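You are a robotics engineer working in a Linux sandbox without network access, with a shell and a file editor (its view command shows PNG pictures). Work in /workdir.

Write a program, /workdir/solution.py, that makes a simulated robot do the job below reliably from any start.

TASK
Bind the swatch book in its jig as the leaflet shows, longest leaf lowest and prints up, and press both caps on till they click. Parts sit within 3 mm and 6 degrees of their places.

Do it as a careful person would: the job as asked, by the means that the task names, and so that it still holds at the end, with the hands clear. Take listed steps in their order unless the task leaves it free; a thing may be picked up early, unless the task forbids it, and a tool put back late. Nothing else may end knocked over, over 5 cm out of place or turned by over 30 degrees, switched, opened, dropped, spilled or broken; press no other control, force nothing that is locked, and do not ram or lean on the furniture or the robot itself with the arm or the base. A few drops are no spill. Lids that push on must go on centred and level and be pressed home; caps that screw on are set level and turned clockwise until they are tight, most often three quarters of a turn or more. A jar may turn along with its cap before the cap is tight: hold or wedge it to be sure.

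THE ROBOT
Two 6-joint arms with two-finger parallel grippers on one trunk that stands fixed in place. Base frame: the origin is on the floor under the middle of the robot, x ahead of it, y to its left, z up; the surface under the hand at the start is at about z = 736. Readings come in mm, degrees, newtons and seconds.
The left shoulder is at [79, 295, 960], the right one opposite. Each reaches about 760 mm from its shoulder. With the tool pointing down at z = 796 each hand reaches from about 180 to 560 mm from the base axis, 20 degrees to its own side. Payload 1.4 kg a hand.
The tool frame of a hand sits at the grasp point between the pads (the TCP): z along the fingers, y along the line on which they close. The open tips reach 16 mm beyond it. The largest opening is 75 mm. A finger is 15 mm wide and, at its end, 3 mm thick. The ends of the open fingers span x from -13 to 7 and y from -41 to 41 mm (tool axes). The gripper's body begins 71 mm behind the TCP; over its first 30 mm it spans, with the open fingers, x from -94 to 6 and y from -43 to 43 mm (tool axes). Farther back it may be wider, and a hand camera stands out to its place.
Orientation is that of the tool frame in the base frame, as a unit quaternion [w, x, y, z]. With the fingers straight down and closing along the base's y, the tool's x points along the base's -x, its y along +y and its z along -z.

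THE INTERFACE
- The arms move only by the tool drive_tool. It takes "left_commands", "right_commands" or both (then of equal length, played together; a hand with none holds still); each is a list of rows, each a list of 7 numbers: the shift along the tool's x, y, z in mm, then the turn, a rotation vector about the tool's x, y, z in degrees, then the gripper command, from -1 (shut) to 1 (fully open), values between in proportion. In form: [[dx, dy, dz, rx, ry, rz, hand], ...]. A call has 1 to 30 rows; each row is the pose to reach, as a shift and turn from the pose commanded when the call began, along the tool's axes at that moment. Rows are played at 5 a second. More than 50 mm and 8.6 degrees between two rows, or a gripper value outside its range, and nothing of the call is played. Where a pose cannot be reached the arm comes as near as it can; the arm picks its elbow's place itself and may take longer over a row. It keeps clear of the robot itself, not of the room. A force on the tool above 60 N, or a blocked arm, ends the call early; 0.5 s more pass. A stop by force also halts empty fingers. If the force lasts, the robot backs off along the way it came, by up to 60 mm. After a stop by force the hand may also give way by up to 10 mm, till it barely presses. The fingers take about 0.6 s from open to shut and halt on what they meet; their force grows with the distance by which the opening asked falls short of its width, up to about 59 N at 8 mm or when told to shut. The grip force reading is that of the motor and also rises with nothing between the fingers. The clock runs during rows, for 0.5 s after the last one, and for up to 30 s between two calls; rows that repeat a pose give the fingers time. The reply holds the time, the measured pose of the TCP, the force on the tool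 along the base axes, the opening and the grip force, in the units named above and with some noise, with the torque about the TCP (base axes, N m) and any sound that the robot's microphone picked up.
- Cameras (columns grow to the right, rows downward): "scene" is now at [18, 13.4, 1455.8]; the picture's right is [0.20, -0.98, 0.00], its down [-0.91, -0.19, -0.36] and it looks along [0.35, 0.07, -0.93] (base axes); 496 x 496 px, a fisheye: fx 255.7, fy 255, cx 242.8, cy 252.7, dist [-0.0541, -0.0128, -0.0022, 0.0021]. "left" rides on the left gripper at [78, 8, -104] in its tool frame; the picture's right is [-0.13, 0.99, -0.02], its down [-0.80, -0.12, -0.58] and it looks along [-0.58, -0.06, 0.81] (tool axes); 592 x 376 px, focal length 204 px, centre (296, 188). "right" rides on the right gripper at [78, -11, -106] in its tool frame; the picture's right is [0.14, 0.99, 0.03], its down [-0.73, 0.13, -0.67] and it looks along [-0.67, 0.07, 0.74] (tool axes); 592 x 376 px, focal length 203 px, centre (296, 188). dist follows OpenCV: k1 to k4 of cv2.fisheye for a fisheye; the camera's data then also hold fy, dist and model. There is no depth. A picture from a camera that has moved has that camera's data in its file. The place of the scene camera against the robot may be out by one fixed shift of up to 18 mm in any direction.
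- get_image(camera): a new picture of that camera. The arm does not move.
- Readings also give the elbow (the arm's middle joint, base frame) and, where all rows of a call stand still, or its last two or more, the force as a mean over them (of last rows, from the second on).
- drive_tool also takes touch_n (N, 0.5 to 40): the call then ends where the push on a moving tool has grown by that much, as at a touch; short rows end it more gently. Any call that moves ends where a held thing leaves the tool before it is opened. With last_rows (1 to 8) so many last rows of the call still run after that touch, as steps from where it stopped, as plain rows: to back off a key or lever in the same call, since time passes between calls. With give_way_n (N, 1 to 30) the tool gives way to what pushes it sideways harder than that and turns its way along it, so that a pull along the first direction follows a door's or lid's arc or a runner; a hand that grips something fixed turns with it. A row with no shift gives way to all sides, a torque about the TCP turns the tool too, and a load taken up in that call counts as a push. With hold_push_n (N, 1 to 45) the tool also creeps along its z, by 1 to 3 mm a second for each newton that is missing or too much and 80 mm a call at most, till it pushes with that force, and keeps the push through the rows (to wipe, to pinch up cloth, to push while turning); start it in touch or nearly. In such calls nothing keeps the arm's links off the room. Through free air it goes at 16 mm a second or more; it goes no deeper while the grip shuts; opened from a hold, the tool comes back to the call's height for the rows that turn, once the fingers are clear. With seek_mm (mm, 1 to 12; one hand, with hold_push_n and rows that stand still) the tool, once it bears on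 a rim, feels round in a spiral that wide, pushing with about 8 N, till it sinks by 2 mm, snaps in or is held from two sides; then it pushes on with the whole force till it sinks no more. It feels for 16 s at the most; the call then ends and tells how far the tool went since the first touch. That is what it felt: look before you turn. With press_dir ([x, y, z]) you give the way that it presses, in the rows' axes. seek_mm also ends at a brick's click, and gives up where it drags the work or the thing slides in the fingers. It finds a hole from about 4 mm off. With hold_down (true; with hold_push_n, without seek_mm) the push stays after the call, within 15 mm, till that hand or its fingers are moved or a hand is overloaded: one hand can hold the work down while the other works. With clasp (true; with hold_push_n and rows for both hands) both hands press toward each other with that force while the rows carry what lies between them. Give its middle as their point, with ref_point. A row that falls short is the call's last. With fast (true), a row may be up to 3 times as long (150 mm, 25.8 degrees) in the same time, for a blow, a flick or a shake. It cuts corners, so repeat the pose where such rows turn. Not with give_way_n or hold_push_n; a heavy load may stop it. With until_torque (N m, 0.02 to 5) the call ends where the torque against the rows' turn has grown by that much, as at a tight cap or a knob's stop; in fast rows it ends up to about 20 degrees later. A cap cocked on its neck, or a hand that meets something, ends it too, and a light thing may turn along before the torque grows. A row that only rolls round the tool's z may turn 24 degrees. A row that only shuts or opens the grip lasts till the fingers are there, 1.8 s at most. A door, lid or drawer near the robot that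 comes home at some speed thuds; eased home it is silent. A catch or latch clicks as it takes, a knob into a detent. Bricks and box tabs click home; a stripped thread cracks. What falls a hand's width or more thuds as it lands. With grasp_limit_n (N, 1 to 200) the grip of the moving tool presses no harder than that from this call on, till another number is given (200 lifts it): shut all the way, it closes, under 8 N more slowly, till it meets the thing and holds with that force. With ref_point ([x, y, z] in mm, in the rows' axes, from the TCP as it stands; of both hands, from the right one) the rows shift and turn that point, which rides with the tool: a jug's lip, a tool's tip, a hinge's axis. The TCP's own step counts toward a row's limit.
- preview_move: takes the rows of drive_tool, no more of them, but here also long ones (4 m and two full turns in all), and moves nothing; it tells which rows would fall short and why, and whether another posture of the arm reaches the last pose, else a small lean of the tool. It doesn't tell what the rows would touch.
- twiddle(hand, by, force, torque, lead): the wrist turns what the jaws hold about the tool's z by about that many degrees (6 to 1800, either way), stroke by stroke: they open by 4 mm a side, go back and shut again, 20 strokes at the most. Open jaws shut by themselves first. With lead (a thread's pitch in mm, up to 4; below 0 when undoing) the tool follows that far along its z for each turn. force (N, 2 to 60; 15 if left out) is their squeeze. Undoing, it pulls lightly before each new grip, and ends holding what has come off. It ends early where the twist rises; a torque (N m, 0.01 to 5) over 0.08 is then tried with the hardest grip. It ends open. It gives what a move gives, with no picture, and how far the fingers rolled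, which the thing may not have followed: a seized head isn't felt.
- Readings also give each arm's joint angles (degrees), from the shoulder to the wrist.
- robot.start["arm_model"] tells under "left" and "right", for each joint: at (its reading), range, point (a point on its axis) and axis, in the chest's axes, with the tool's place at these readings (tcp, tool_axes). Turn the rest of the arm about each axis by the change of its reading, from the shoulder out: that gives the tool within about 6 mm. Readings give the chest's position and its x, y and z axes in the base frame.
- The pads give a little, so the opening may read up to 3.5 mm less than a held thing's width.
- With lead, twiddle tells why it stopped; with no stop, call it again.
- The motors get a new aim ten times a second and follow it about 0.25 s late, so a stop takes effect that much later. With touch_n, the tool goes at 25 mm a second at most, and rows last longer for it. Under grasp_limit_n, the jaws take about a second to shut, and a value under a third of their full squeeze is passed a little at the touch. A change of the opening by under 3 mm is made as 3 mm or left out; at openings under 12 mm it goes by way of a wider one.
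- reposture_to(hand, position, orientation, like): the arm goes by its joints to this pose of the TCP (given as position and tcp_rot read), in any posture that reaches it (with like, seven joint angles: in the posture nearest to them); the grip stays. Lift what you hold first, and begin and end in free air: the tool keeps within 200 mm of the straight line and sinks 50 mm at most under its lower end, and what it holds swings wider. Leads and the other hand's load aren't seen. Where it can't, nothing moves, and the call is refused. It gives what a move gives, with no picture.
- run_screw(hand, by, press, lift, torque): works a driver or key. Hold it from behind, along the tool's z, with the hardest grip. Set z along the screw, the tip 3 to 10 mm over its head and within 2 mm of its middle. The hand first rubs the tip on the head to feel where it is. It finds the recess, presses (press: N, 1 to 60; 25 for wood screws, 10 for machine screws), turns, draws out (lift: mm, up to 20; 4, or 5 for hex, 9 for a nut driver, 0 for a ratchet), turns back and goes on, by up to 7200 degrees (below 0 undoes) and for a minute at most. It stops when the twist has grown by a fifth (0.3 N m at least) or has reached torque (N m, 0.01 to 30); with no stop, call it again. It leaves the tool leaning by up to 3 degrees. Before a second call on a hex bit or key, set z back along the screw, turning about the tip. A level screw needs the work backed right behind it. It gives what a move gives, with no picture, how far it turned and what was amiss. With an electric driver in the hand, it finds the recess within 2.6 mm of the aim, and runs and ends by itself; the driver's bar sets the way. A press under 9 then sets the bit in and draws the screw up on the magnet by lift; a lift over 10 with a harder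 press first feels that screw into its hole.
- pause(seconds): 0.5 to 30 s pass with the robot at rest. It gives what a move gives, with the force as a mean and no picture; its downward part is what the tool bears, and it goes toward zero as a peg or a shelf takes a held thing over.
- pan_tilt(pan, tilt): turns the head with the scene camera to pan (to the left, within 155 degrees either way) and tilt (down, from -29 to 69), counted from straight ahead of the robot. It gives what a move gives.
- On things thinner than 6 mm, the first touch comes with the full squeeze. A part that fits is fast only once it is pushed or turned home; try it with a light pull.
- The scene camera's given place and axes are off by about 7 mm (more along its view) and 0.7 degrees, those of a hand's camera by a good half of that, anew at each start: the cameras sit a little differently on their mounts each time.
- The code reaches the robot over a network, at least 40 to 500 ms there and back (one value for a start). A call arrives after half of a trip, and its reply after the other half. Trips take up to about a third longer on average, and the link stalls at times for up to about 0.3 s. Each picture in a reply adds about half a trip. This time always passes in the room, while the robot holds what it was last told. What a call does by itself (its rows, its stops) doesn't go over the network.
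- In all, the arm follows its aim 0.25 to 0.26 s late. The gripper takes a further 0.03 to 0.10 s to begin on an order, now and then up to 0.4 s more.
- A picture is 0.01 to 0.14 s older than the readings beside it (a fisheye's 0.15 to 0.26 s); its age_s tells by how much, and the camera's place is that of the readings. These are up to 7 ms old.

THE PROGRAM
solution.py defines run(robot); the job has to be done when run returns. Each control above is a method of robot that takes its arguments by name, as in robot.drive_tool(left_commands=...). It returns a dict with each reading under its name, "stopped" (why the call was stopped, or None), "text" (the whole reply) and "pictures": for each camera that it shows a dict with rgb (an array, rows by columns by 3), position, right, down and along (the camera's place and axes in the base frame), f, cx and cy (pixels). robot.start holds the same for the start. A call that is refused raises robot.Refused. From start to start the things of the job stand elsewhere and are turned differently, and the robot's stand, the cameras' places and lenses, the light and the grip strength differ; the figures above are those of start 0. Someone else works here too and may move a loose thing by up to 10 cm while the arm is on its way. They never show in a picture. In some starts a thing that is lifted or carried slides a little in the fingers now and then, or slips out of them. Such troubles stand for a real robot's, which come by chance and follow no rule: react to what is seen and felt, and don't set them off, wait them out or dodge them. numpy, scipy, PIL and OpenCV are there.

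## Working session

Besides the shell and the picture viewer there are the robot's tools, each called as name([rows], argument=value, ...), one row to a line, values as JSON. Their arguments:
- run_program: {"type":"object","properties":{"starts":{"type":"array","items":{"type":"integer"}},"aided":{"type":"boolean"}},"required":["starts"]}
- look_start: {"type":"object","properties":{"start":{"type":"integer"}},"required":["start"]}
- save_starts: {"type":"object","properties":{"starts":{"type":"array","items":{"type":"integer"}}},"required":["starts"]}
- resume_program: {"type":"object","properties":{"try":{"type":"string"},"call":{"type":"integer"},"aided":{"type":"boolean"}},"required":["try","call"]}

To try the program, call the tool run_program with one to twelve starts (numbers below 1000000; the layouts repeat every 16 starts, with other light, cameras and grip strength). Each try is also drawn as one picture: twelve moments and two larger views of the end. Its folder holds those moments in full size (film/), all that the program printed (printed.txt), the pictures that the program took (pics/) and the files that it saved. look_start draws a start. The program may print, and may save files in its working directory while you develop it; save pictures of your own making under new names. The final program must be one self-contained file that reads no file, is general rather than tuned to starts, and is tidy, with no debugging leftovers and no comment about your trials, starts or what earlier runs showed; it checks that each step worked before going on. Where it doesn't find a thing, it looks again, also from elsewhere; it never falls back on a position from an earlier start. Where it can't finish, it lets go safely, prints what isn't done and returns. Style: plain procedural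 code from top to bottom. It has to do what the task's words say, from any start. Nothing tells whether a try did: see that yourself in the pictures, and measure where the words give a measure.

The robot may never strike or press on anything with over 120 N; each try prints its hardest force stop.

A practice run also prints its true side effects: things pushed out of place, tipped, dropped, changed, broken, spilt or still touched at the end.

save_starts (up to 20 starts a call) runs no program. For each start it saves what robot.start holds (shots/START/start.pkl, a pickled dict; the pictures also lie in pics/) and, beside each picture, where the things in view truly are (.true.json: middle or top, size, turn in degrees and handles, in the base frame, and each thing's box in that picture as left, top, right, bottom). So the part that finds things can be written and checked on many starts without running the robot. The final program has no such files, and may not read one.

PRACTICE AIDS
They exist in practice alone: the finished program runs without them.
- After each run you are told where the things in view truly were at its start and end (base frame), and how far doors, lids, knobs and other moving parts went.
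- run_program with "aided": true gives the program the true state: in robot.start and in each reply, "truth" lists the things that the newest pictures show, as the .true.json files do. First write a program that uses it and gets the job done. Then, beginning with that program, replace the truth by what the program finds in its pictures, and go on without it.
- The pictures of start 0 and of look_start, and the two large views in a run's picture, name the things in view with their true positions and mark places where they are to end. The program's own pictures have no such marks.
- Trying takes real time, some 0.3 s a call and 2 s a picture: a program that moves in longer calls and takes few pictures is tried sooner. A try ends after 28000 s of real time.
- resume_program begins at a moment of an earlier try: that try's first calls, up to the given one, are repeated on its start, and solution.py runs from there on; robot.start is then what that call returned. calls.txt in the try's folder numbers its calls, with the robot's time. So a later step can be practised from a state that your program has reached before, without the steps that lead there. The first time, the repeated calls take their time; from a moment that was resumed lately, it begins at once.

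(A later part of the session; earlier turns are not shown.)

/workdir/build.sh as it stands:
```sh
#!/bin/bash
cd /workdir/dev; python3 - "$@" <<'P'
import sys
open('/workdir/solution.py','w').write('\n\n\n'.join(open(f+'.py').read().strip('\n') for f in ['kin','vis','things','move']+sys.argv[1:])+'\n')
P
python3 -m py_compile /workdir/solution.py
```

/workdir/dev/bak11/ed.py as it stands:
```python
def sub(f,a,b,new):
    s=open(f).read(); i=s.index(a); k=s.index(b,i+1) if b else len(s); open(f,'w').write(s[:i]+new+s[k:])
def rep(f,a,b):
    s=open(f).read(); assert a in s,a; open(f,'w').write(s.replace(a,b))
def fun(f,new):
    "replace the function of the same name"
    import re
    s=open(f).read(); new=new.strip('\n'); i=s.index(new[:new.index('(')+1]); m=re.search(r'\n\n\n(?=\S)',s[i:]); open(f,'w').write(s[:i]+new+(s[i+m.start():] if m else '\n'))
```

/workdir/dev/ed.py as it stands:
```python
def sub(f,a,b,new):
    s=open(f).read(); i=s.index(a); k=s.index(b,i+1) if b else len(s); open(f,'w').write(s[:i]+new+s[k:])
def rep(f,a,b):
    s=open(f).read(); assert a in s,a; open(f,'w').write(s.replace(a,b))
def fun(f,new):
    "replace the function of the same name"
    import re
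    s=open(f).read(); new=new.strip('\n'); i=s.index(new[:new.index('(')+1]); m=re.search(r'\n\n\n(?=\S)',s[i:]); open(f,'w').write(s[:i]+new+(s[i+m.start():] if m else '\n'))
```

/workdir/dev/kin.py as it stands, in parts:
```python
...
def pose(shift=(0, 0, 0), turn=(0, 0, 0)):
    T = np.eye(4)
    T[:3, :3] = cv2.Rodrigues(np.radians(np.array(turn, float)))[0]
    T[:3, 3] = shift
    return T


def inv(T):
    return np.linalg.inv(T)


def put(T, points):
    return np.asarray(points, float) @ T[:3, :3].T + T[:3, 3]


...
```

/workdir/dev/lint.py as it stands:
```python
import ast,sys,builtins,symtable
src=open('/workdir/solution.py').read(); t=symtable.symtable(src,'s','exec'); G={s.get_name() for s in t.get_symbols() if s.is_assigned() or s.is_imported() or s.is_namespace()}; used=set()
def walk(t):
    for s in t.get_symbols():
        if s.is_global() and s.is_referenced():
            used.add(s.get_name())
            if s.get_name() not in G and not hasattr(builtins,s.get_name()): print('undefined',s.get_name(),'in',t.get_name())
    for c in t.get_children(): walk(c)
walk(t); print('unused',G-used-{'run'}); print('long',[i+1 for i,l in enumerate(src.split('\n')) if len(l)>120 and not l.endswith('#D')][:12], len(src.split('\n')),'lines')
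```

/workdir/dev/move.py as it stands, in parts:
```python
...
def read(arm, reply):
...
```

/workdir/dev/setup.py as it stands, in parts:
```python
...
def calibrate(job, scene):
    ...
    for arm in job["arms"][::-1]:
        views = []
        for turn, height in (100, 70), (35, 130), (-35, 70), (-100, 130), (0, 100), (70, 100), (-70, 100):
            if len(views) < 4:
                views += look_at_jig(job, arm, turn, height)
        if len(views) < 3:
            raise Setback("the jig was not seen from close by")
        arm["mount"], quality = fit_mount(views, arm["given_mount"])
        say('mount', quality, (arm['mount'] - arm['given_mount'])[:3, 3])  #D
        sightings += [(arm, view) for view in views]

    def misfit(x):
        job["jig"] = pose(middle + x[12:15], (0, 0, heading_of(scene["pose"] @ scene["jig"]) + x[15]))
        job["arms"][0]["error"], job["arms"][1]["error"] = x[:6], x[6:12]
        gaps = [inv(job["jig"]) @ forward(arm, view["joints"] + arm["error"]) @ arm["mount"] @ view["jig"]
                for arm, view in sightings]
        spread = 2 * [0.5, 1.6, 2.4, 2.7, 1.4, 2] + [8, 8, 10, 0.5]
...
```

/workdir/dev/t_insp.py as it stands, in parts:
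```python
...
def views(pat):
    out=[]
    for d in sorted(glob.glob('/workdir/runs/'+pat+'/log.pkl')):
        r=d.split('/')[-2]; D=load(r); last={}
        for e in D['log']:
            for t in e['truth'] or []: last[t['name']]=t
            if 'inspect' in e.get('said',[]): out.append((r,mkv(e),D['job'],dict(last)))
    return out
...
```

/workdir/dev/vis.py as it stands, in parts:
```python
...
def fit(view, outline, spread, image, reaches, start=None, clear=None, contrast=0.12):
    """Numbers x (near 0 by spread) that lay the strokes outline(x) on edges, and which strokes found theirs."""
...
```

```bash
cd /workdir && cat > final.sh <<'P'
#!/bin/bash
cd /workdir; ./build.sh setup hand leaves caps job; sed -i '/#D$/d' solution.py; python3 -m py_compile solution.py; python3 dev/lint.py; awk 'length>120' solution.py
P
chmod +x final.sh; ./final.sh; cat dev/kin.py; sed -n 140,240p dev/vis.py
```

```text
unused set()
long [] 1928 lines
import itertools
import re

import cv2
import numpy as np
from scipy.optimize import least_squares
from scipy.spatial.transform import Rotation

HANDS = ("left", "right")
SIDE = {"left": 1, "right": -1}
UP = np.array([0.0, 0.0, 1.0])

# ---------------------------------------------------------------- poses (4 x 4, mm, degrees)


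def pose(shift=(0, 0, 0), turn=(0, 0, 0)):
    T = np.eye(4)
    T[:3, :3] = cv2.Rodrigues(np.radians(np.array(turn, float)))[0]
    T[:3, 3] = shift
    return T


def inv(T):
    return np.linalg.inv(T)


def put(T, points):
    return np.asarray(points, float) @ T[:3, :3].T + T[:3, 3]


def turn_of(T):
    return np.degrees(Rotation.from_matrix(T[:3, :3]).as_rotvec())


def heading_of(T):
    return np.degrees(np.arctan2(T[1, 0], T[0, 0]))


def levelled(T):
    return pose(T[:3, 3], (0, 0, heading_of(T)))


def norm(v):
    return float(np.linalg.norm(v))


# ---------------------------------------------------------------- the arms' geometry


def arm_links(model, chest):
    point, axis = np.array(model["point"]), np.array(model["axis"])
    wrist = point[5] + axis[5] * (axis[5] @ (point[4] - point[5]))
    fore = point[4] - point[3]
    return {
        "base": np.array([*point[0, :2], point[1, 2]]) + chest,
        "offset": norm((point[1] - point[0])[:2]),
        "upper": norm(point[3] - point[1]),
        "fore": norm(fore),
        "bend": model["at"][1] + model["at"][3] - np.degrees(np.arccos(fore[2] / norm(fore))),
        "wrist": norm(wrist - point[4]),
        "tool": np.array(model["tool_axes"]) @ (model["tcp"] - wrist),
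    }


def forward(arm, q):
    T = pose(arm["base"], (0, 0, q[0])) @ pose((arm["offset"], 0, 0), (0, q[1], 0))
    T = T @ pose((0, 0, arm["upper"]), (0, q[2] - arm["bend"], 0))
    T = T @ pose((0, 0, arm["fore"]), (0, q[3] + arm["bend"], 0))
    T = T @ pose((0, 0, arm["wrist"]), (q[4], 0, 0)) @ pose(turn=(0, 0, q[5]))
    return T @ pose(arm["tool"])


def slopes(arm, q, carried=np.eye(4)):
    """How a pose that the tool carries shifts and turns (rows) for a degree of each joint (columns)."""
    T, *moved = (forward(arm, q + step) @ carried for step in [0, *np.eye(6) / 100])
    return 100 * np.column_stack([np.r_[(M - T)[:3, 3], turn_of(M @ inv(T))] for M in moved])


def joints_for(arm, T, error=0):
    """Joint readings for a tool pose, and how far (about degrees) it lies inside the arm's limits."""
    w = T[:3, 3] - T[:3, :3] @ arm["tool"] - arm["base"]
    swing = np.degrees(np.arctan2(w[1], w[0]))
    M = pose(turn=(0, 0, -swing)) @ T
    pitch = np.arctan2(M[0, 2], M[2, 2]) % (2 * np.pi)
    lean, roll = np.degrees([np.arcsin(np.clip(-M[1, 2], -1, 1)), np.arctan2(M[1, 0], M[1, 1])])
    out = np.hypot(w[0], w[1]) - arm["offset"] - arm["wrist"] * np.sin(pitch)
    up = w[2] - arm["wrist"] * np.cos(pitch)
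    a, b, span = arm["upper"], arm["fore"], np.hypot(out, up)
    elbow = np.arccos(np.clip((span**2 - a * a - b * b) / (2 * a * b), -1, 1))
    lift = np.arctan2(out, up) - np.arctan2(b * np.sin(elbow), a + b * np.cos(elbow))
    lift, elbow = np.degrees(lift), np.degrees(elbow) + arm["bend"]
    q = np.array([swing, lift, elbow, np.degrees(pitch) - lift - elbow, lean, roll]) - error
    room = min((a + b - span) / 3, (out - 110) / 3, 153 - q[2], 88 - abs(q[3]), 88 - abs(q[4]), 118 - abs(q[5]))
    return q, room
        x, y = np.meshgrid(np.arange(x0 + 0.5, x1, 1.5), np.arange(y0 + 0.5, y1, 1.5))
        uv = pixels(view, put(T, np.dstack([x, y, 0 * x])))
        seen = sample(view["clear"], uv, cv2.INTER_NEAREST)
        score += weight * (sample(maps[kind], uv, cv2.INTER_LINEAR) * seen).sum() / (seen.sum() + 1)
    return score


def strokes(corners, length=6.0, trim=1.5):
    """A line through the corners, cut into short strokes (n x 2 x 3)."""
    parts = []
    for a, b in zip(np.array(corners, float), np.array(corners[1:], float)):
        span = norm(b - a)
        points = a + (b - a) * np.linspace(trim, span - trim, max(1, round(span / length)) + 1)[:, None] / span
        parts.append(np.stack([points[:-1], points[1:]], 1))
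    return np.concatenate(parts)


def oblong(x0, x1, half, z=0.0):
    return np.array([(x1, half, z), (x1, -half, z), (x0, -half, z), (x0, half, z), (x1, half, z)])


def ring(x, y, z, radius, count=12):
    t = np.linspace(2 * np.pi, 0, count + 1)
    return np.column_stack([x + radius * np.cos(t), y + radius * np.sin(t), z + 0 * t])


def drum(radii, heights):
    return np.concatenate([ring(0, 0, z, radius, 16)[1:] for radius, z in zip(radii, heights)])


def silhouette(T, points, length=4):
    """The strokes round the points of a thing that stands at T in the camera's frame."""
    seen = put(T, points)
    hull = cv2.convexHull((seen[:, :2] / seen[:, 2:]).astype(np.float32), returnPoints=False)[:, 0]
    return strokes(points[[*hull, hull[0]]], length, 0)


def find_edges(image, clear, ends, reach):
    """For strokes in a picture: the edge point near each, the stroke's outward normal, and the edge's contrast."""
    along = ends[:, 1] - ends[:, 0]
    normal = along[:, ::-1] * [1, -1] / (np.linalg.norm(along, axis=1)[:, None] + 1e-9)
    offsets = np.arange(-reach - 1, reach + 1.01, 0.25)
    line = ends[:, :1] + along[:, None] * np.linspace(0.07, 0.93, 7)[:, None]
    uv = (line[:, :, None] + normal[:, None, None] * offsets[:, None]).reshape(-1, len(offsets), 2)
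    profile = sample(image, uv).reshape(len(ends), 7, len(offsets), -1).mean(1)
    seen = sample(clear, uv, cv2.INTER_NEAREST).reshape(len(ends), 7, -1).min(1)
    fall = profile[:, :-6] - profile[:, 6:]
    fall = fall[..., 0] if image.ndim == 2 else np.linalg.norm(fall, axis=2)
    before, here, after, offsets = fall[:, :-2], fall[:, 1:-1], fall[:, 2:], offsets[4:-4]
    score = here * (here >= before) * (here > after) * seen[:, :-8] * seen[:, 8:] * (1 - 0.4 * (offsets / reach) ** 2)
    i = np.arange(len(ends)), score.argmax(1)
    shift = offsets[i[1]] + 0.125 * (before[i] - after[i]) / np.minimum(before[i] - 2 * here[i] + after[i], -1e-6)
    good = score[i] > 0
    return ends.mean(1) + normal * (shift * good)[:, None], normal, here[i] * good


def fit(view, outline, spread, image, reaches, start=None, clear=None, contrast=0.12):
    """Numbers x (near 0 by spread) that lay the strokes outline(x) on edges, and which strokes found theirs."""
    x = np.zeros(len(spread)) if start is None else start
    clear = view["clear"] if clear is None else clear
    for reach in reaches:
        point, normal, strength = find_edges(image, clear, pixels(view, outline(x)), reach)
        slack = 0.1 + 0.15 * reach
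        gaps, *nudged = [((pixels(view, outline(x + step)).mean(1) - point) * normal).sum(1)
                         for step in [0, *np.diag(spread) / 1000]]
        slope, step = (np.array(nudged) - gaps).T * 1000, np.zeros(len(x))
        for width in (6 * slack, 3 * slack, 1.5 * slack, 1.5 * slack):
            weight = ramp(strength, contrast / 2, 2 * contrast) / np.hypot(1, (gaps + slope @ step) / width) / slack
            pull = slope.T * weight**2
            step = -np.linalg.solve(pull @ slope + np.eye(len(x)), pull @ gaps + x / spread)
        x, gaps = x + step * spread, gaps + slope @ step
    seen = sample(clear, pixels(view, outline(x)), cv2.INTER_NEAREST).min(1) > 0
    return x, np.where(seen, (abs(gaps) < 2 * slack) & (strength > contrast), np.nan)


def rim(T, edges, depth):
    """The top edges of a slab at T in the camera's frame; where a side face shows, its lower edge instead."""
    along = edges[:, 1] - edges[:, 0]
    to_camera = inv(T)[:3, 3] - edges[:, 0]
    shows = along[:, 0] * to_camera[:, 1] > along[:, 1] * to_camera[:, 0]
    return edges - shows[:, None, None] * depth * UP


def fit_mount(views, mount):
    """Where a hand's camera truly sits on the tool, from the outline of the open fingers in its pictures."""
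    edges = np.concatenate([strokes(FINGER[:3], 8, 2), strokes(FINGER[2:4], 8, 0.4), strokes(FINGER[3:5], 4, 2),
                            strokes(FINGER[4:], 8, 3)]) + [0, OPEN / 2, 0]
    edges = np.concatenate([edges[:, ::-1], edges * [1, -1, 1]])
    darkness = -np.mean([view["colour"].mean(2) for view in views], 0)
    x, found = fit(views[0], lambda x: put(inv(pose(x[:3]) @ mount @ pose(turn=x[3:])), edges),
                   np.array([3, 2, 4, 0.3, 0.3, 0.3]), darkness, (14, 8, 4, 3, 2, 2), clear=np.ones_like(darkness))
    return pose(x[:3]) @ mount @ pose(turn=x[3:]), np.mean(found)
```

```bash
cd /workdir && cat dev/setup.py | grep -v '#D$'
```

```text
# ---------------------------------------------------------------- getting to know the place


def find_jig(job):
    for pan, tilt in (0, 60), (20, 55), (-20, 55), (0, 68):
        job["robot"].pan_tilt(pan=pan, tilt=tilt)
        view = survey(job)
        T = match(view, JIG_BOXES, job["table"] + 8, (200, 750), (-400, 400), range(0, 180, 3), 3)[0][1]
        view["jig"], quality = fit_jig(view, inv(view["pose"]) @ T, (10, 10, 5, 0.3, 0.3, 4), (4, 2))
        if quality > 0.5:
            job["jig"] = levelled(view["pose"] @ view["jig"])
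            return view
    raise Setback("the jig was not found")


def look_at_jig(job, arm, turn, height):
    """A list of the one view that shows the jig from this side, or else an empty one."""
    x, y, z = middle = job["jig"][:3, 3]
    try:
        view = look_down(job, arm, middle, 180 + bearing(arm, middle) + turn, height, -10, 8)
    except Setback as setback:
        print(f"looking at the jig: {setback}")
        return []
    T = match(view, JIG_BOXES, z, (x - 50, x + 50), (y - 50, y + 50), heading_of(job["jig"]) + np.arange(-12, 13, 3))
    view["jig"], quality = fit_jig(view, inv(view["pose"]) @ T[0][1], (20, 20, 20, 5, 5, 5), (18, 12, 8, 4, 2))
    return [view] if quality > 0.55 else []


def calibrate(job, scene):
    """The jig is level and of known size: views of it tell by how much each arm's joints and cameras read wrong."""
    middle, sightings = job["jig"][:3, 3], []
    for arm in job["arms"][::-1]:
        views = []
        for turn, height in (100, 70), (35, 130), (-35, 70), (-100, 130), (0, 100), (70, 100), (-70, 100):
            if len(views) < 4:
                views += look_at_jig(job, arm, turn, height)
        if len(views) < 3:
            raise Setback("the jig was not seen from close by")
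        arm["mount"], quality = fit_mount(views, arm["given_mount"])
        sightings += [(arm, view) for view in views]

    def misfit(x):
        job["jig"] = pose(middle + x[12:15], (0, 0, heading_of(scene["pose"] @ scene["jig"]) + x[15]))
        job["arms"][0]["error"], job["arms"][1]["error"] = x[:6], x[6:12]
        gaps = [inv(job["jig"]) @ forward(arm, view["joints"] + arm["error"]) @ arm["mount"] @ view["jig"]
                for arm, view in sightings]
        spread = 2 * [0.5, 1.6, 2.4, 2.7, 1.4, 2] + [8, 8, 10, 0.5]
        return np.concatenate([np.r_[D[:3, 3] / 2, turn_of(D) / 0.6] for D in gaps] + [x / spread])

    x = least_squares(misfit, np.zeros(16), loss="soft_l1").x
    misfit(x)
    job["table"] = job["jig"][2, 3] - BOARD_THICK
    job["head_error"] = job["jig"] @ inv(levelled(scene["pose"] @ scene["jig"]))
    scene["pose"] = job["head_error"] @ scene["pose"]
    job["leaflet"] = leaflet_outline(scene, job["table"], heading_of(job["jig"]))


def nearest_arm(job, point):
    return min(job["arms"], key=lambda arm: norm(arm["base"] - point))


def set_size(job, size):
    job["size"] = size
    job["book"][2, 3] = FENCE if size > RECESS else 0


def shift_book(job, x, y):
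    """Note that the posts stand here in the jig's frame. Pushed aside, they swing the back cover about its far end."""
    _, home_y, heading = job["home"]
    job["book"] = pose((x, y, job["book"][2, 3]), (0, 0, heading + np.degrees((y - home_y) / (2 * POST_X))))


def tips(job):
    """The point midway between the posts' tips, in the jig's frame."""
    return raised(job["book"], job["size"] * POST_TOP)


def see_tips(job, view, reach=8, anchored=False):
    """Note where the bare posts now stand, since the back cover can shift in the jig.

    Along the jig that takes a view of its end, unless one from close by has just anchored it."""
    free = job["leaves"] and job["size"] * (POST_TOP - COVER_THICK - THICK * job["leaves"])
    seen, quality = fit_tips(view, job["size"], view["jig"] @ tips(job), reach, free, job["bare"])
    x, y, _ = (inv(view["jig"]) @ seen)[:3, 3]
    if quality > 0.35:
        shift_book(job, x if anchored or shows_end(view, view["jig"]).all() else job["book"][0, 3], y)
    return quality > 0.35


def see_jig(job, arm, view):
    """Find the jig in a view, and note where it lies by this arm's readings in this posture."""
    rise = 3 if arm["jig"] is job["jig"] else 1
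    for spread, reaches in ((3, 3, rise, 0.5, 0.5, 0.7), (8, 4)), ((8, 8, 2.5 * rise, 1, 1, 2), (16, 10, 6, 3)):
        view["jig"], quality = fit_jig(view, inv(view["pose"]) @ levelled(arm["jig"]), spread, reaches)
        if quality > 0.7:
            break
    if quality < 0.5:
        raise Setback("the jig is not where it was expected")
    arm["jig"] = view["pose"] @ view["jig"]
    return view


def visit_jig(job, arm, T):
    go(job, arm, T)
    arm["jig"] = job["jig"]
    return see_jig(job, arm, look(job, arm))


def inspect(job, point, height, back):
    """A view of a point of the jig's frame, with the jig found in it."""
    point = put(job["jig"], point)
    arm = nearest_arm(job, point)
    arm["jig"] = job["jig"]
    return see_jig(job, arm, look_down(job, arm, point, heading_of(job["jig"]), height, back))


def views_of_posts(job):
    """Views of the posts from above, from one place after another."""
    return (inspect(job, tips(job)[:3, 3], height, back) for height, back in ((35, 30), (25, 40), (50, 20)))


def find_posts(job):
    """Measure the back cover and the tips of its posts against the jig, at whichever end of it they stand."""
    for height in 70, 70, 90, 90, 55, 55:
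        try:
            cover, size = fit_cover(inspect(job, (POST_X, 0, POST_TOP), height, 45))
            job["book"] = cover @ pose((size * POST_X, 0, 0))
            job["home"] = [*job["book"][:2, 3], heading_of(cover)]
            set_size(job, size)
            if any(see_tips(job, view) for view in views_of_posts(job)):
                job["home"][0] = job["book"][0, 3]
                return
        except Setback as setback:
            print(f"looking for the posts: {setback}")
        job["jig"] = job["jig"] @ pose(turn=(0, 0, 180))
    raise Setback("the posts were not found")
```

```bash
cd /workdir/dev && cat > /tmp/e.py <<'P'
from ed import *
import re
rep('kin.py','import itertools\n','''"""Bind the swatch book: lower the leaves over the posts, longest first, then set both caps and press them on.

The head's camera finds things roughly; the hands' cameras guide every grip and every move onto the posts. What can't
be taken to the posts in one grip is put down beside the jig and gripped anew. Each step is checked by sight, by the
fingers' opening or by the cap's click, and is tried again if it did not work."""
import itertools
''')
rep('vis.py','''    x, found = fit(views[0], lambda x: put(inv(pose(x[:3]) @ mount @ pose(turn=x[3:])), edges),
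                   np.array([3, 2, 4, 0.3, 0.3, 0.3]), darkness, (14, 8, 4, 3, 2, 2), clear=np.ones_like(darkness))
    return pose(x[:3]) @ mount @ pose(turn=x[3:]), np.mean(found)''','''    x, _ = fit(views[0], lambda x: put(inv(pose(x[:3]) @ mount @ pose(turn=x[3:])), edges),
               np.array([3, 2, 4, 0.3, 0.3, 0.3]), darkness, (14, 8, 4, 3, 2, 2), clear=np.ones_like(darkness))
    return pose(x[:3]) @ mount @ pose(turn=x[3:])''')
rep('setup.py','arm["mount"], quality = fit_mount','arm["mount"] = fit_mount')
s=open('setup.py').read(); print(re.findall(r".*say\('mount.*",s)); open('setup.py','w').write(s.replace("say('mount', quality,","say('mount',"))
P
PYTHONPATH=$PYTHONPATH:. python3 /tmp/e.py; grep -v '#D$' things.py | sed -n '1,84p;119,270p'; cd ..; ./final.sh
```

```text
["        say('mount', quality, (arm['mount'] - arm['given_mount'])[:3, 3])  #D"]
# ---------------------------------------------------------------- what the things look like

# The leaves in binding order: length, colour of the print. A leaf's frame lies on its upper face midway between the
# holes, x toward the head. These are the measures at size 1; the size of the set is measured against the jig.
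LEAVES = {"floral leaf": (215, "purple"), "striped leaf": (180, "teal"), "spotted leaf": (145, "red"),
          "zigzag leaf": (110, "yellow"), "title cover": (75, None)}
HEAD, HALF, THICK, HOLE_Y, HOLE_R = 13.0, 27.0, 3.9, 14.0, 3.5
PAIR = np.array([(0, HOLE_Y, 0), (0, -HOLE_Y, 0)])


def leaf_boxes(name, size):
    length, colour = LEAVES[name]
    tail = HEAD - length
    holes = [("ink", -3, 3, y - 3, y + 3, 0.12) for y in (-HOLE_Y, HOLE_Y)]
    if colour:
        boxes = [(colour, tail, -HEAD, -HALF, HALF, 1.2), (colour, tail, HEAD, HALF + 1, HALF + 10, -0.4),
                 (colour, tail, HEAD, -HALF - 10, -HALF - 1, -0.4), (colour, tail - 10, tail, -HALF, HALF, -0.2),
                 (colour, -HEAD, HEAD, -HALF, HALF, -0.2), ("pale", -HEAD, HEAD, -HALF, HALF, 0.1)]
    else:
        boxes = [("pale", tail, HEAD, -HALF, HALF, 0.4), ("coloured", tail + 6, HEAD - 4, 4 - HALF, HALF - 4, -1),
                 ("pale", tail, HEAD, HALF + 1, HALF + 9, -0.2), ("pale", tail, HEAD, -HALF - 9, -HALF - 1, -0.2),
                 ("lilac", tail - 1, tail + 4, -HALF, HALF, 0.5), ("lilac", tail - 14, tail - 4, -HALF, HALF, -0.5),
                 ("lilac", tail + 6, -19, -14, -6, 0.6), ("lilac", tail + 6, HEAD, -3, HALF, -1),
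                 ("ink", tail + 6, -19, -13, -7, 0.3), ("ink", tail + 6, -19, 2, 7, 0.2),
                 ("ink", tail + 8, -8, 11, 23, -0.4), ("ink", -11, 10, -8, 8, -0.3)]
    return [(kind, *(size * v for v in box), weight) for kind, *box, weight in boxes + holes]


def hole_strokes(size):
    return size * np.concatenate([strokes(ring(0, y, 0, HOLE_R)[::-1], trim=0) for y in (HOLE_Y, -HOLE_Y)])


def leaf_strokes(name, size):
    """The edges on a leaf's upper face; the rims of the holes come last."""
    length, colour = LEAVES[name]
    line = -HEAD if colour else HEAD - length + 2.7
    lines = [oblong(HEAD - length, HEAD, HALF), [(line, HALF, 0), (line, -HALF, 0)]]
    return np.concatenate([size * strokes(corners, 10) for corners in lines] + [hole_strokes(size)])


def fit_pose(view, T, edges, spread, image, reaches, start=None, **options):
    """Refine a thing's pose in the camera's frame. T is what is expected, give or take spread (mm and degrees)."""
    step = np.eye(4) if start is None else inv(T) @ start
    x, found = fit(view, lambda x: put(T @ pose(x[:3], x[3:]), edges), np.array(spread, float), image, reaches,
                   np.r_[step[:3, 3], turn_of(step)], **options)
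    return T @ pose(x[:3], x[3:]), found


def share(found, least=10):
    return np.nansum(found) / max(least, np.isfinite(found).sum())


def onto_spots(view, T, image, centres, radii, reach, step=1.0):
    """T (camera's frame) slid in its plane to where round spots are darker than all about them, and by how much."""
    shifts = np.array([(x, y, 0) for x, y in itertools.product(*[np.arange(-r, r + step / 2, step) for r in reach])])
    depths = []
    for centre in centres:
        points = np.vstack([ring(*centre, radii[0], 5)] + [ring(*centre, radius) for radius in radii[1:]])
        uv = pixels(view, put(T, shifts[:, None] + points))
        values = np.where(sample(view["clear"], uv, cv2.INTER_NEAREST), sample(image, uv), np.nan)
        depths.append(np.fmax(np.sort(values[:, 6:], 1)[:, 1:4].mean(1) - values[:, :5].mean(1), 0))
    score = np.min(depths, 0) + 0.3 * np.max(depths, 0) - 0.002 * np.linalg.norm(shifts, axis=1)
    return T @ pose(shifts[score.argmax()]), score.max()


def fit_leaf(view, name, size, guess, reach, tilts, sway=1.0):
    """Pose of a leaf in the camera's frame, and how well (0 to 1) its outline, holes and print fit."""
    grey, edges, holes = view["colour"].min(2), leaf_strokes(name, size), hole_strokes(size)
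    smooth = cv2.GaussianBlur(grey, (0, 0), 1)
    guess = onto_spots(view, guess, smooth, size * PAIR, (2.2, 6.5, 9), (reach, min(reach, 9)))[0]
    fits = []
    for roll, pitch in itertools.product(tilts, tilts):
        T = guess @ pose(turn=(roll, pitch, 0))
        if reach:
            T = fit_pose(view, T, holes, (3, 3, 6, 0.1, 0.1, 3), grey, (4, 2), contrast=0.08)[0]
        T, found = fit_pose(view, T, edges, (3, 3, 5, sway, sway, 2), view["colour"], (4, 2.5, 1.5), contrast=0.08)
        fits.append((T, 0.6 * share(found[:-24], 15) + 0.4 * share(found[-24:], 24) - np.hypot(roll, pitch) / 400))
        if fits[-1][1] > 0.92:
            break
    T, quality = max(fits, key=lambda fit: fit[1])
    return T, min(quality, 0.3 + box_score(view, leaf_boxes(name, size), T))


def leaf_near(view, name, size, guess, held=False):
JIG_BOXES = [("dark", -105, 105, -27, 27, 1), ("dark", -138, 138, -46, 46, -0.7), ("wood", -138, 138, 33, 46, 0.5),
             ("wood", -138, 138, -46, -33, 0.5), ("wood", 122, 138, -46, 46, 0.25), ("wood", -138, -122, -46, 46, 0.25)]


def fit_jig(view, guess, spread, reaches):
    """Pose of the jig in the camera's frame, from its board's outline and screws, and how well it fits."""
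    edges, wood = rim(guess, strokes(oblong(-BOARD_X, BOARD_X, BOARD_Y), 8, 3), BOARD_THICK), view["wood"]
    starts = [fit_pose(view, guess, edges, spread, wood, reaches)[0]]
    screws = [screw for screw in oblong(-SCREW[0], *SCREW)[:4] if put(starts[0], screw)[2] < 260]
    if screws:
        starts.insert(0, onto_spots(view, starts[0], wood, screws, (2, 5.6), (reaches[0], 1))[0])
    edges = np.concatenate([edges] + [strokes(ring(*screw, 4), trim=0) for screw in screws])
    fits = [fit_pose(view, guess, edges, spread, view["colour"], (3, 2, 1.5), start) for start in starts]
    return max(((T, share(found, 20)) for T, found in fits), key=lambda fit: fit[1])


def shows_end(view, jig):
    """Whether a picture holds each of the screws beyond the posts, which fix the jig's place along its length."""
    return pixels(view, put(jig, END))[:, 1] > 4


# The back cover: half its length and width, its thickness; its posts' place from its middle, height and radius.
COVER_X, COVER_Y, COVER_THICK, POST_X, POST_TOP, POST_R = 112.5, 30.0, 5.0, 96.0, 34.0, 2.75
RECESS, FENCE = 1.016, 4.0  # a cover above this size lies on top of the jig's fences


def fit_cover(view):
    """Pose of the back cover in the jig's frame, and its size. Wood in a shadow is as dark, but not as grey."""
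    def outline(x):
        return put(view["jig"] @ pose((x[0], x[1], 6), (0, 0, x[2])), (1 + x[3]) * edges)

    edges, spread = strokes(oblong(-COVER_X, COVER_X, COVER_Y), 10, 3), np.array([12, 12, 4, 0.05])
    x, _ = fit(view, outline, spread, soft(view, "dark") * (1 - soft(view, "tinted")), (30, 20, 12, 8, 4))
    x, _ = fit(view, outline, spread, soft(view, "dark"), (3, 2), x)
    return pose((x[0], x[1], 0), (0, 0, x[2])), 1 + x[3]


def find_skew(view, T, image, near, far, half, reach):
    """By how many degrees a bright strip is turned about the origin of T, by its edges from near to far behind that."""
    x, y, side = (v.ravel() for v in np.meshgrid(np.linspace(-far, -near, 16), (0.5, 1, 2, 3), (1, -1)))
    turns = np.arange(-reach, reach, 0.1)
    poses = [T @ pose(turn=turn * UP) for turn in turns]
    inside, outside = (pixels(view, np.array([put(X, np.c_[x, side * out, 0 * x]) for X in poses]))
                       for out in (half - y, half + y))
    seen = sample(view["clear"], inside, cv2.INTER_NEAREST) * sample(view["clear"], outside, cv2.INTER_NEAREST)
    return turns[((sample(image, inside) - sample(image, outside)) * seen).sum(1).argmax()]


def fit_tips(view, size, guess, reach, height, which):
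    """Pose (camera's frame) of the point midway between the posts' tips, and how well they show.

    The posts are brighter than the back cover, and darker than paper that lies this height below their tips. The shiny
    tips themselves may be either."""
    grey = np.log(cv2.GaussianBlur(view["colour"].mean(2), (0, 0), 0.5) + 0.1)
    gradient = np.dstack(np.gradient(grey)[::-1]) * view["clear"][..., None]
    gradient /= np.hypot(np.linalg.norm(gradient, axis=2, keepdims=True), 0.08)
    shifts = np.array([(x, y, 0) for x, y in itertools.product(np.arange(-reach, reach + 0.1, 0.2), repeat=2)])

    def darker_within(edges):
        ends = pixels(view, put(guess, edges))
        normal = (ends[:, 1] - ends[:, 0])[:, ::-1] * [1, -1]
        found = sample(gradient, pixels(view, put(guess, shifts[:, None] + edges.mean(1))), cv2.INTER_LINEAR)
        return (found * normal).sum((1, 2)) / np.linalg.norm(normal, axis=1).sum()

    score, radii = -0.01 * np.linalg.norm(shifts, axis=1), size * np.array([1.5, POST_R, 3.2 if height else POST_R])
    for centre in size * PAIR[list(which)]:
        shank = darker_within(silhouette(guess, centre + drum(radii, (0, -2.5, -height or -10)), 1))
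        tip = darker_within(strokes(ring(*centre, radii[0]), trim=0))
        score += (0.7 * shank + np.maximum(-0.6 * tip, 0.25 * tip) if height else -0.5 * (shank + tip)) / len(which)
    best = shifts[score.argmax()]
    rival = score[np.linalg.norm(shifts - best, axis=1) > 1.6].max()
    return guess @ pose(best), min(score.max(), 4 * (score.max() - rival))


# A cap's frame lies under its middle, z up. Its tumble is the angle by which its dome has fallen from z toward x.
CAP_R, CAP_SIDE, CAP_TOP = 8.0, 12.0, 14.0
CAP_BOXES = [("purple", -7, 7, -7, 7, 1.3), ("purple", -24, 24, -24, 24, -2)]


def on_cap(points, size, tumble):
    """Where points that are given for an upright cap of size 1 lie on this one."""
    height = CAP_R if tumble == 90 else CAP_TOP / 2
    return size * put(pose(height * UP, (0, tumble, 0)), points - CAP_TOP / 2 * UP)


def cap_body(size, tumble):
    return on_cap(drum((CAP_R, CAP_R, 5.5, 2), (0, CAP_SIDE, 13.1, CAP_TOP)), size, tumble)


def fit_cap(view, body, guess, spread, reaches):
    purple = soft(view, "purple")
    T = fit_pose(view, guess, silhouette(guess, body), spread, purple, reaches)[0]
    T, found = fit_pose(view, guess, silhouette(T, body), spread, view["colour"], (2, 1.5), T)
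    within = 0.65 * silhouette(T, body) + 0.35 * body.mean(0)
    return T, share(found) * sample(purple, pixels(view, put(T, within))).mean()


def fit_tumble(view, size, place):
    """Pose (camera's frame), tumble and fit of a cap that may have fallen over. Upside down, it shows its dark hole."""
    fits = []
    for tumble, heading in [(0, 0)] + [(90, heading) for heading in range(0, 360, 30)]:
        body = cap_body(size, tumble)
        T, quality = fit_cap(view, body, place @ pose(turn=heading * UP), (5, 5, 5, 0.5, 0.5, 10), (4, 3))
        hole, face = (sample(view["colour"], pixels(view, put(T, [ring(0, 0, size * CAP_TOP, r)]))) for r in (1, 5.5))
        if not tumble and hole.mean() < 0.6 * np.median(face.mean(2)):
            return T, 180, quality
        ends = pixels(view, put(T, silhouette(T, body, 2)))
        edge, _, contrast = find_edges(view["colour"], view["clear"], ends, 2)
        gaps = np.where(contrast > 0.1, np.minimum(np.linalg.norm(edge - ends.mean(1), axis=1), 1.5), 1.5)
        fits.append((gaps.mean() + 0.1 * (tumble > 0), T, tumble, quality))
    return min(fits, key=lambda fit: fit[0])[1:]


def spot_cap(view, size, near, radius):
    """Pose (base frame), tumble and fit of a cap within radius of a place, on the table or on something there."""
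    (x, y, z), fits = near, []
    for height in 0, 12, 24, 36:
        T = match(view, CAP_BOXES, z + height + 8, (x - radius, x + radius), (y - radius, y + radius), [0], 1.5)[0][1]
        guess = inv(view["pose"]) @ T @ pose(-8 * UP)
        seen, _ = fit_cap(view, cap_body(size, 0), guess, (9, 9, 5, 0.5, 0.5, 0.01), (6, 3))
        seen, tumble, quality = fit_tumble(view, size, seen)
        fits.append((view["pose"] @ seen, tumble, quality - 0.1 * (height > 0)))
        if quality > 0.9:
            break
    return max(fits, key=lambda fit: fit[2])


def leaflet_outline(view, table, heading):
    """The part of the table's plane that the leaflet hides, found by its two small pictures of the bound book."""
    x, y = np.meshgrid(np.arange(350, 950, 3.0), np.arange(-500, 500, 3.0))
    uv, _ = plane_pixels(view, x, y, table)
    colours = [cv2.blur(sample(likeness(view, kind), uv), (3, 3)) for kind in ("red", "teal")]
    near = np.min([cv2.dilate(colour, np.ones((13, 13))) for colour in colours], 0)
    points = np.dstack([x, y])[near > max(0.1, near.max() / 3)]
    if not len(points):
        return None
    spread, axes = np.linalg.eigh(np.cov(points.T, bias=True))
    if spread[1] > 30**2:
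        heading = np.degrees(np.arctan2(*axes[::-1, 1])) % 180
    corners = strokes([(-160, 50, 0), (345, 50, 0), (450, -500, 0), (-240, -500, 0), (-160, 50, 0)], 50, 0)[:, 0]
    return put(pose((*(points.min(0) + points.max(0)) / 2, table), (0, 0, heading)), corners)
unused set()
long [] 1933 lines
```

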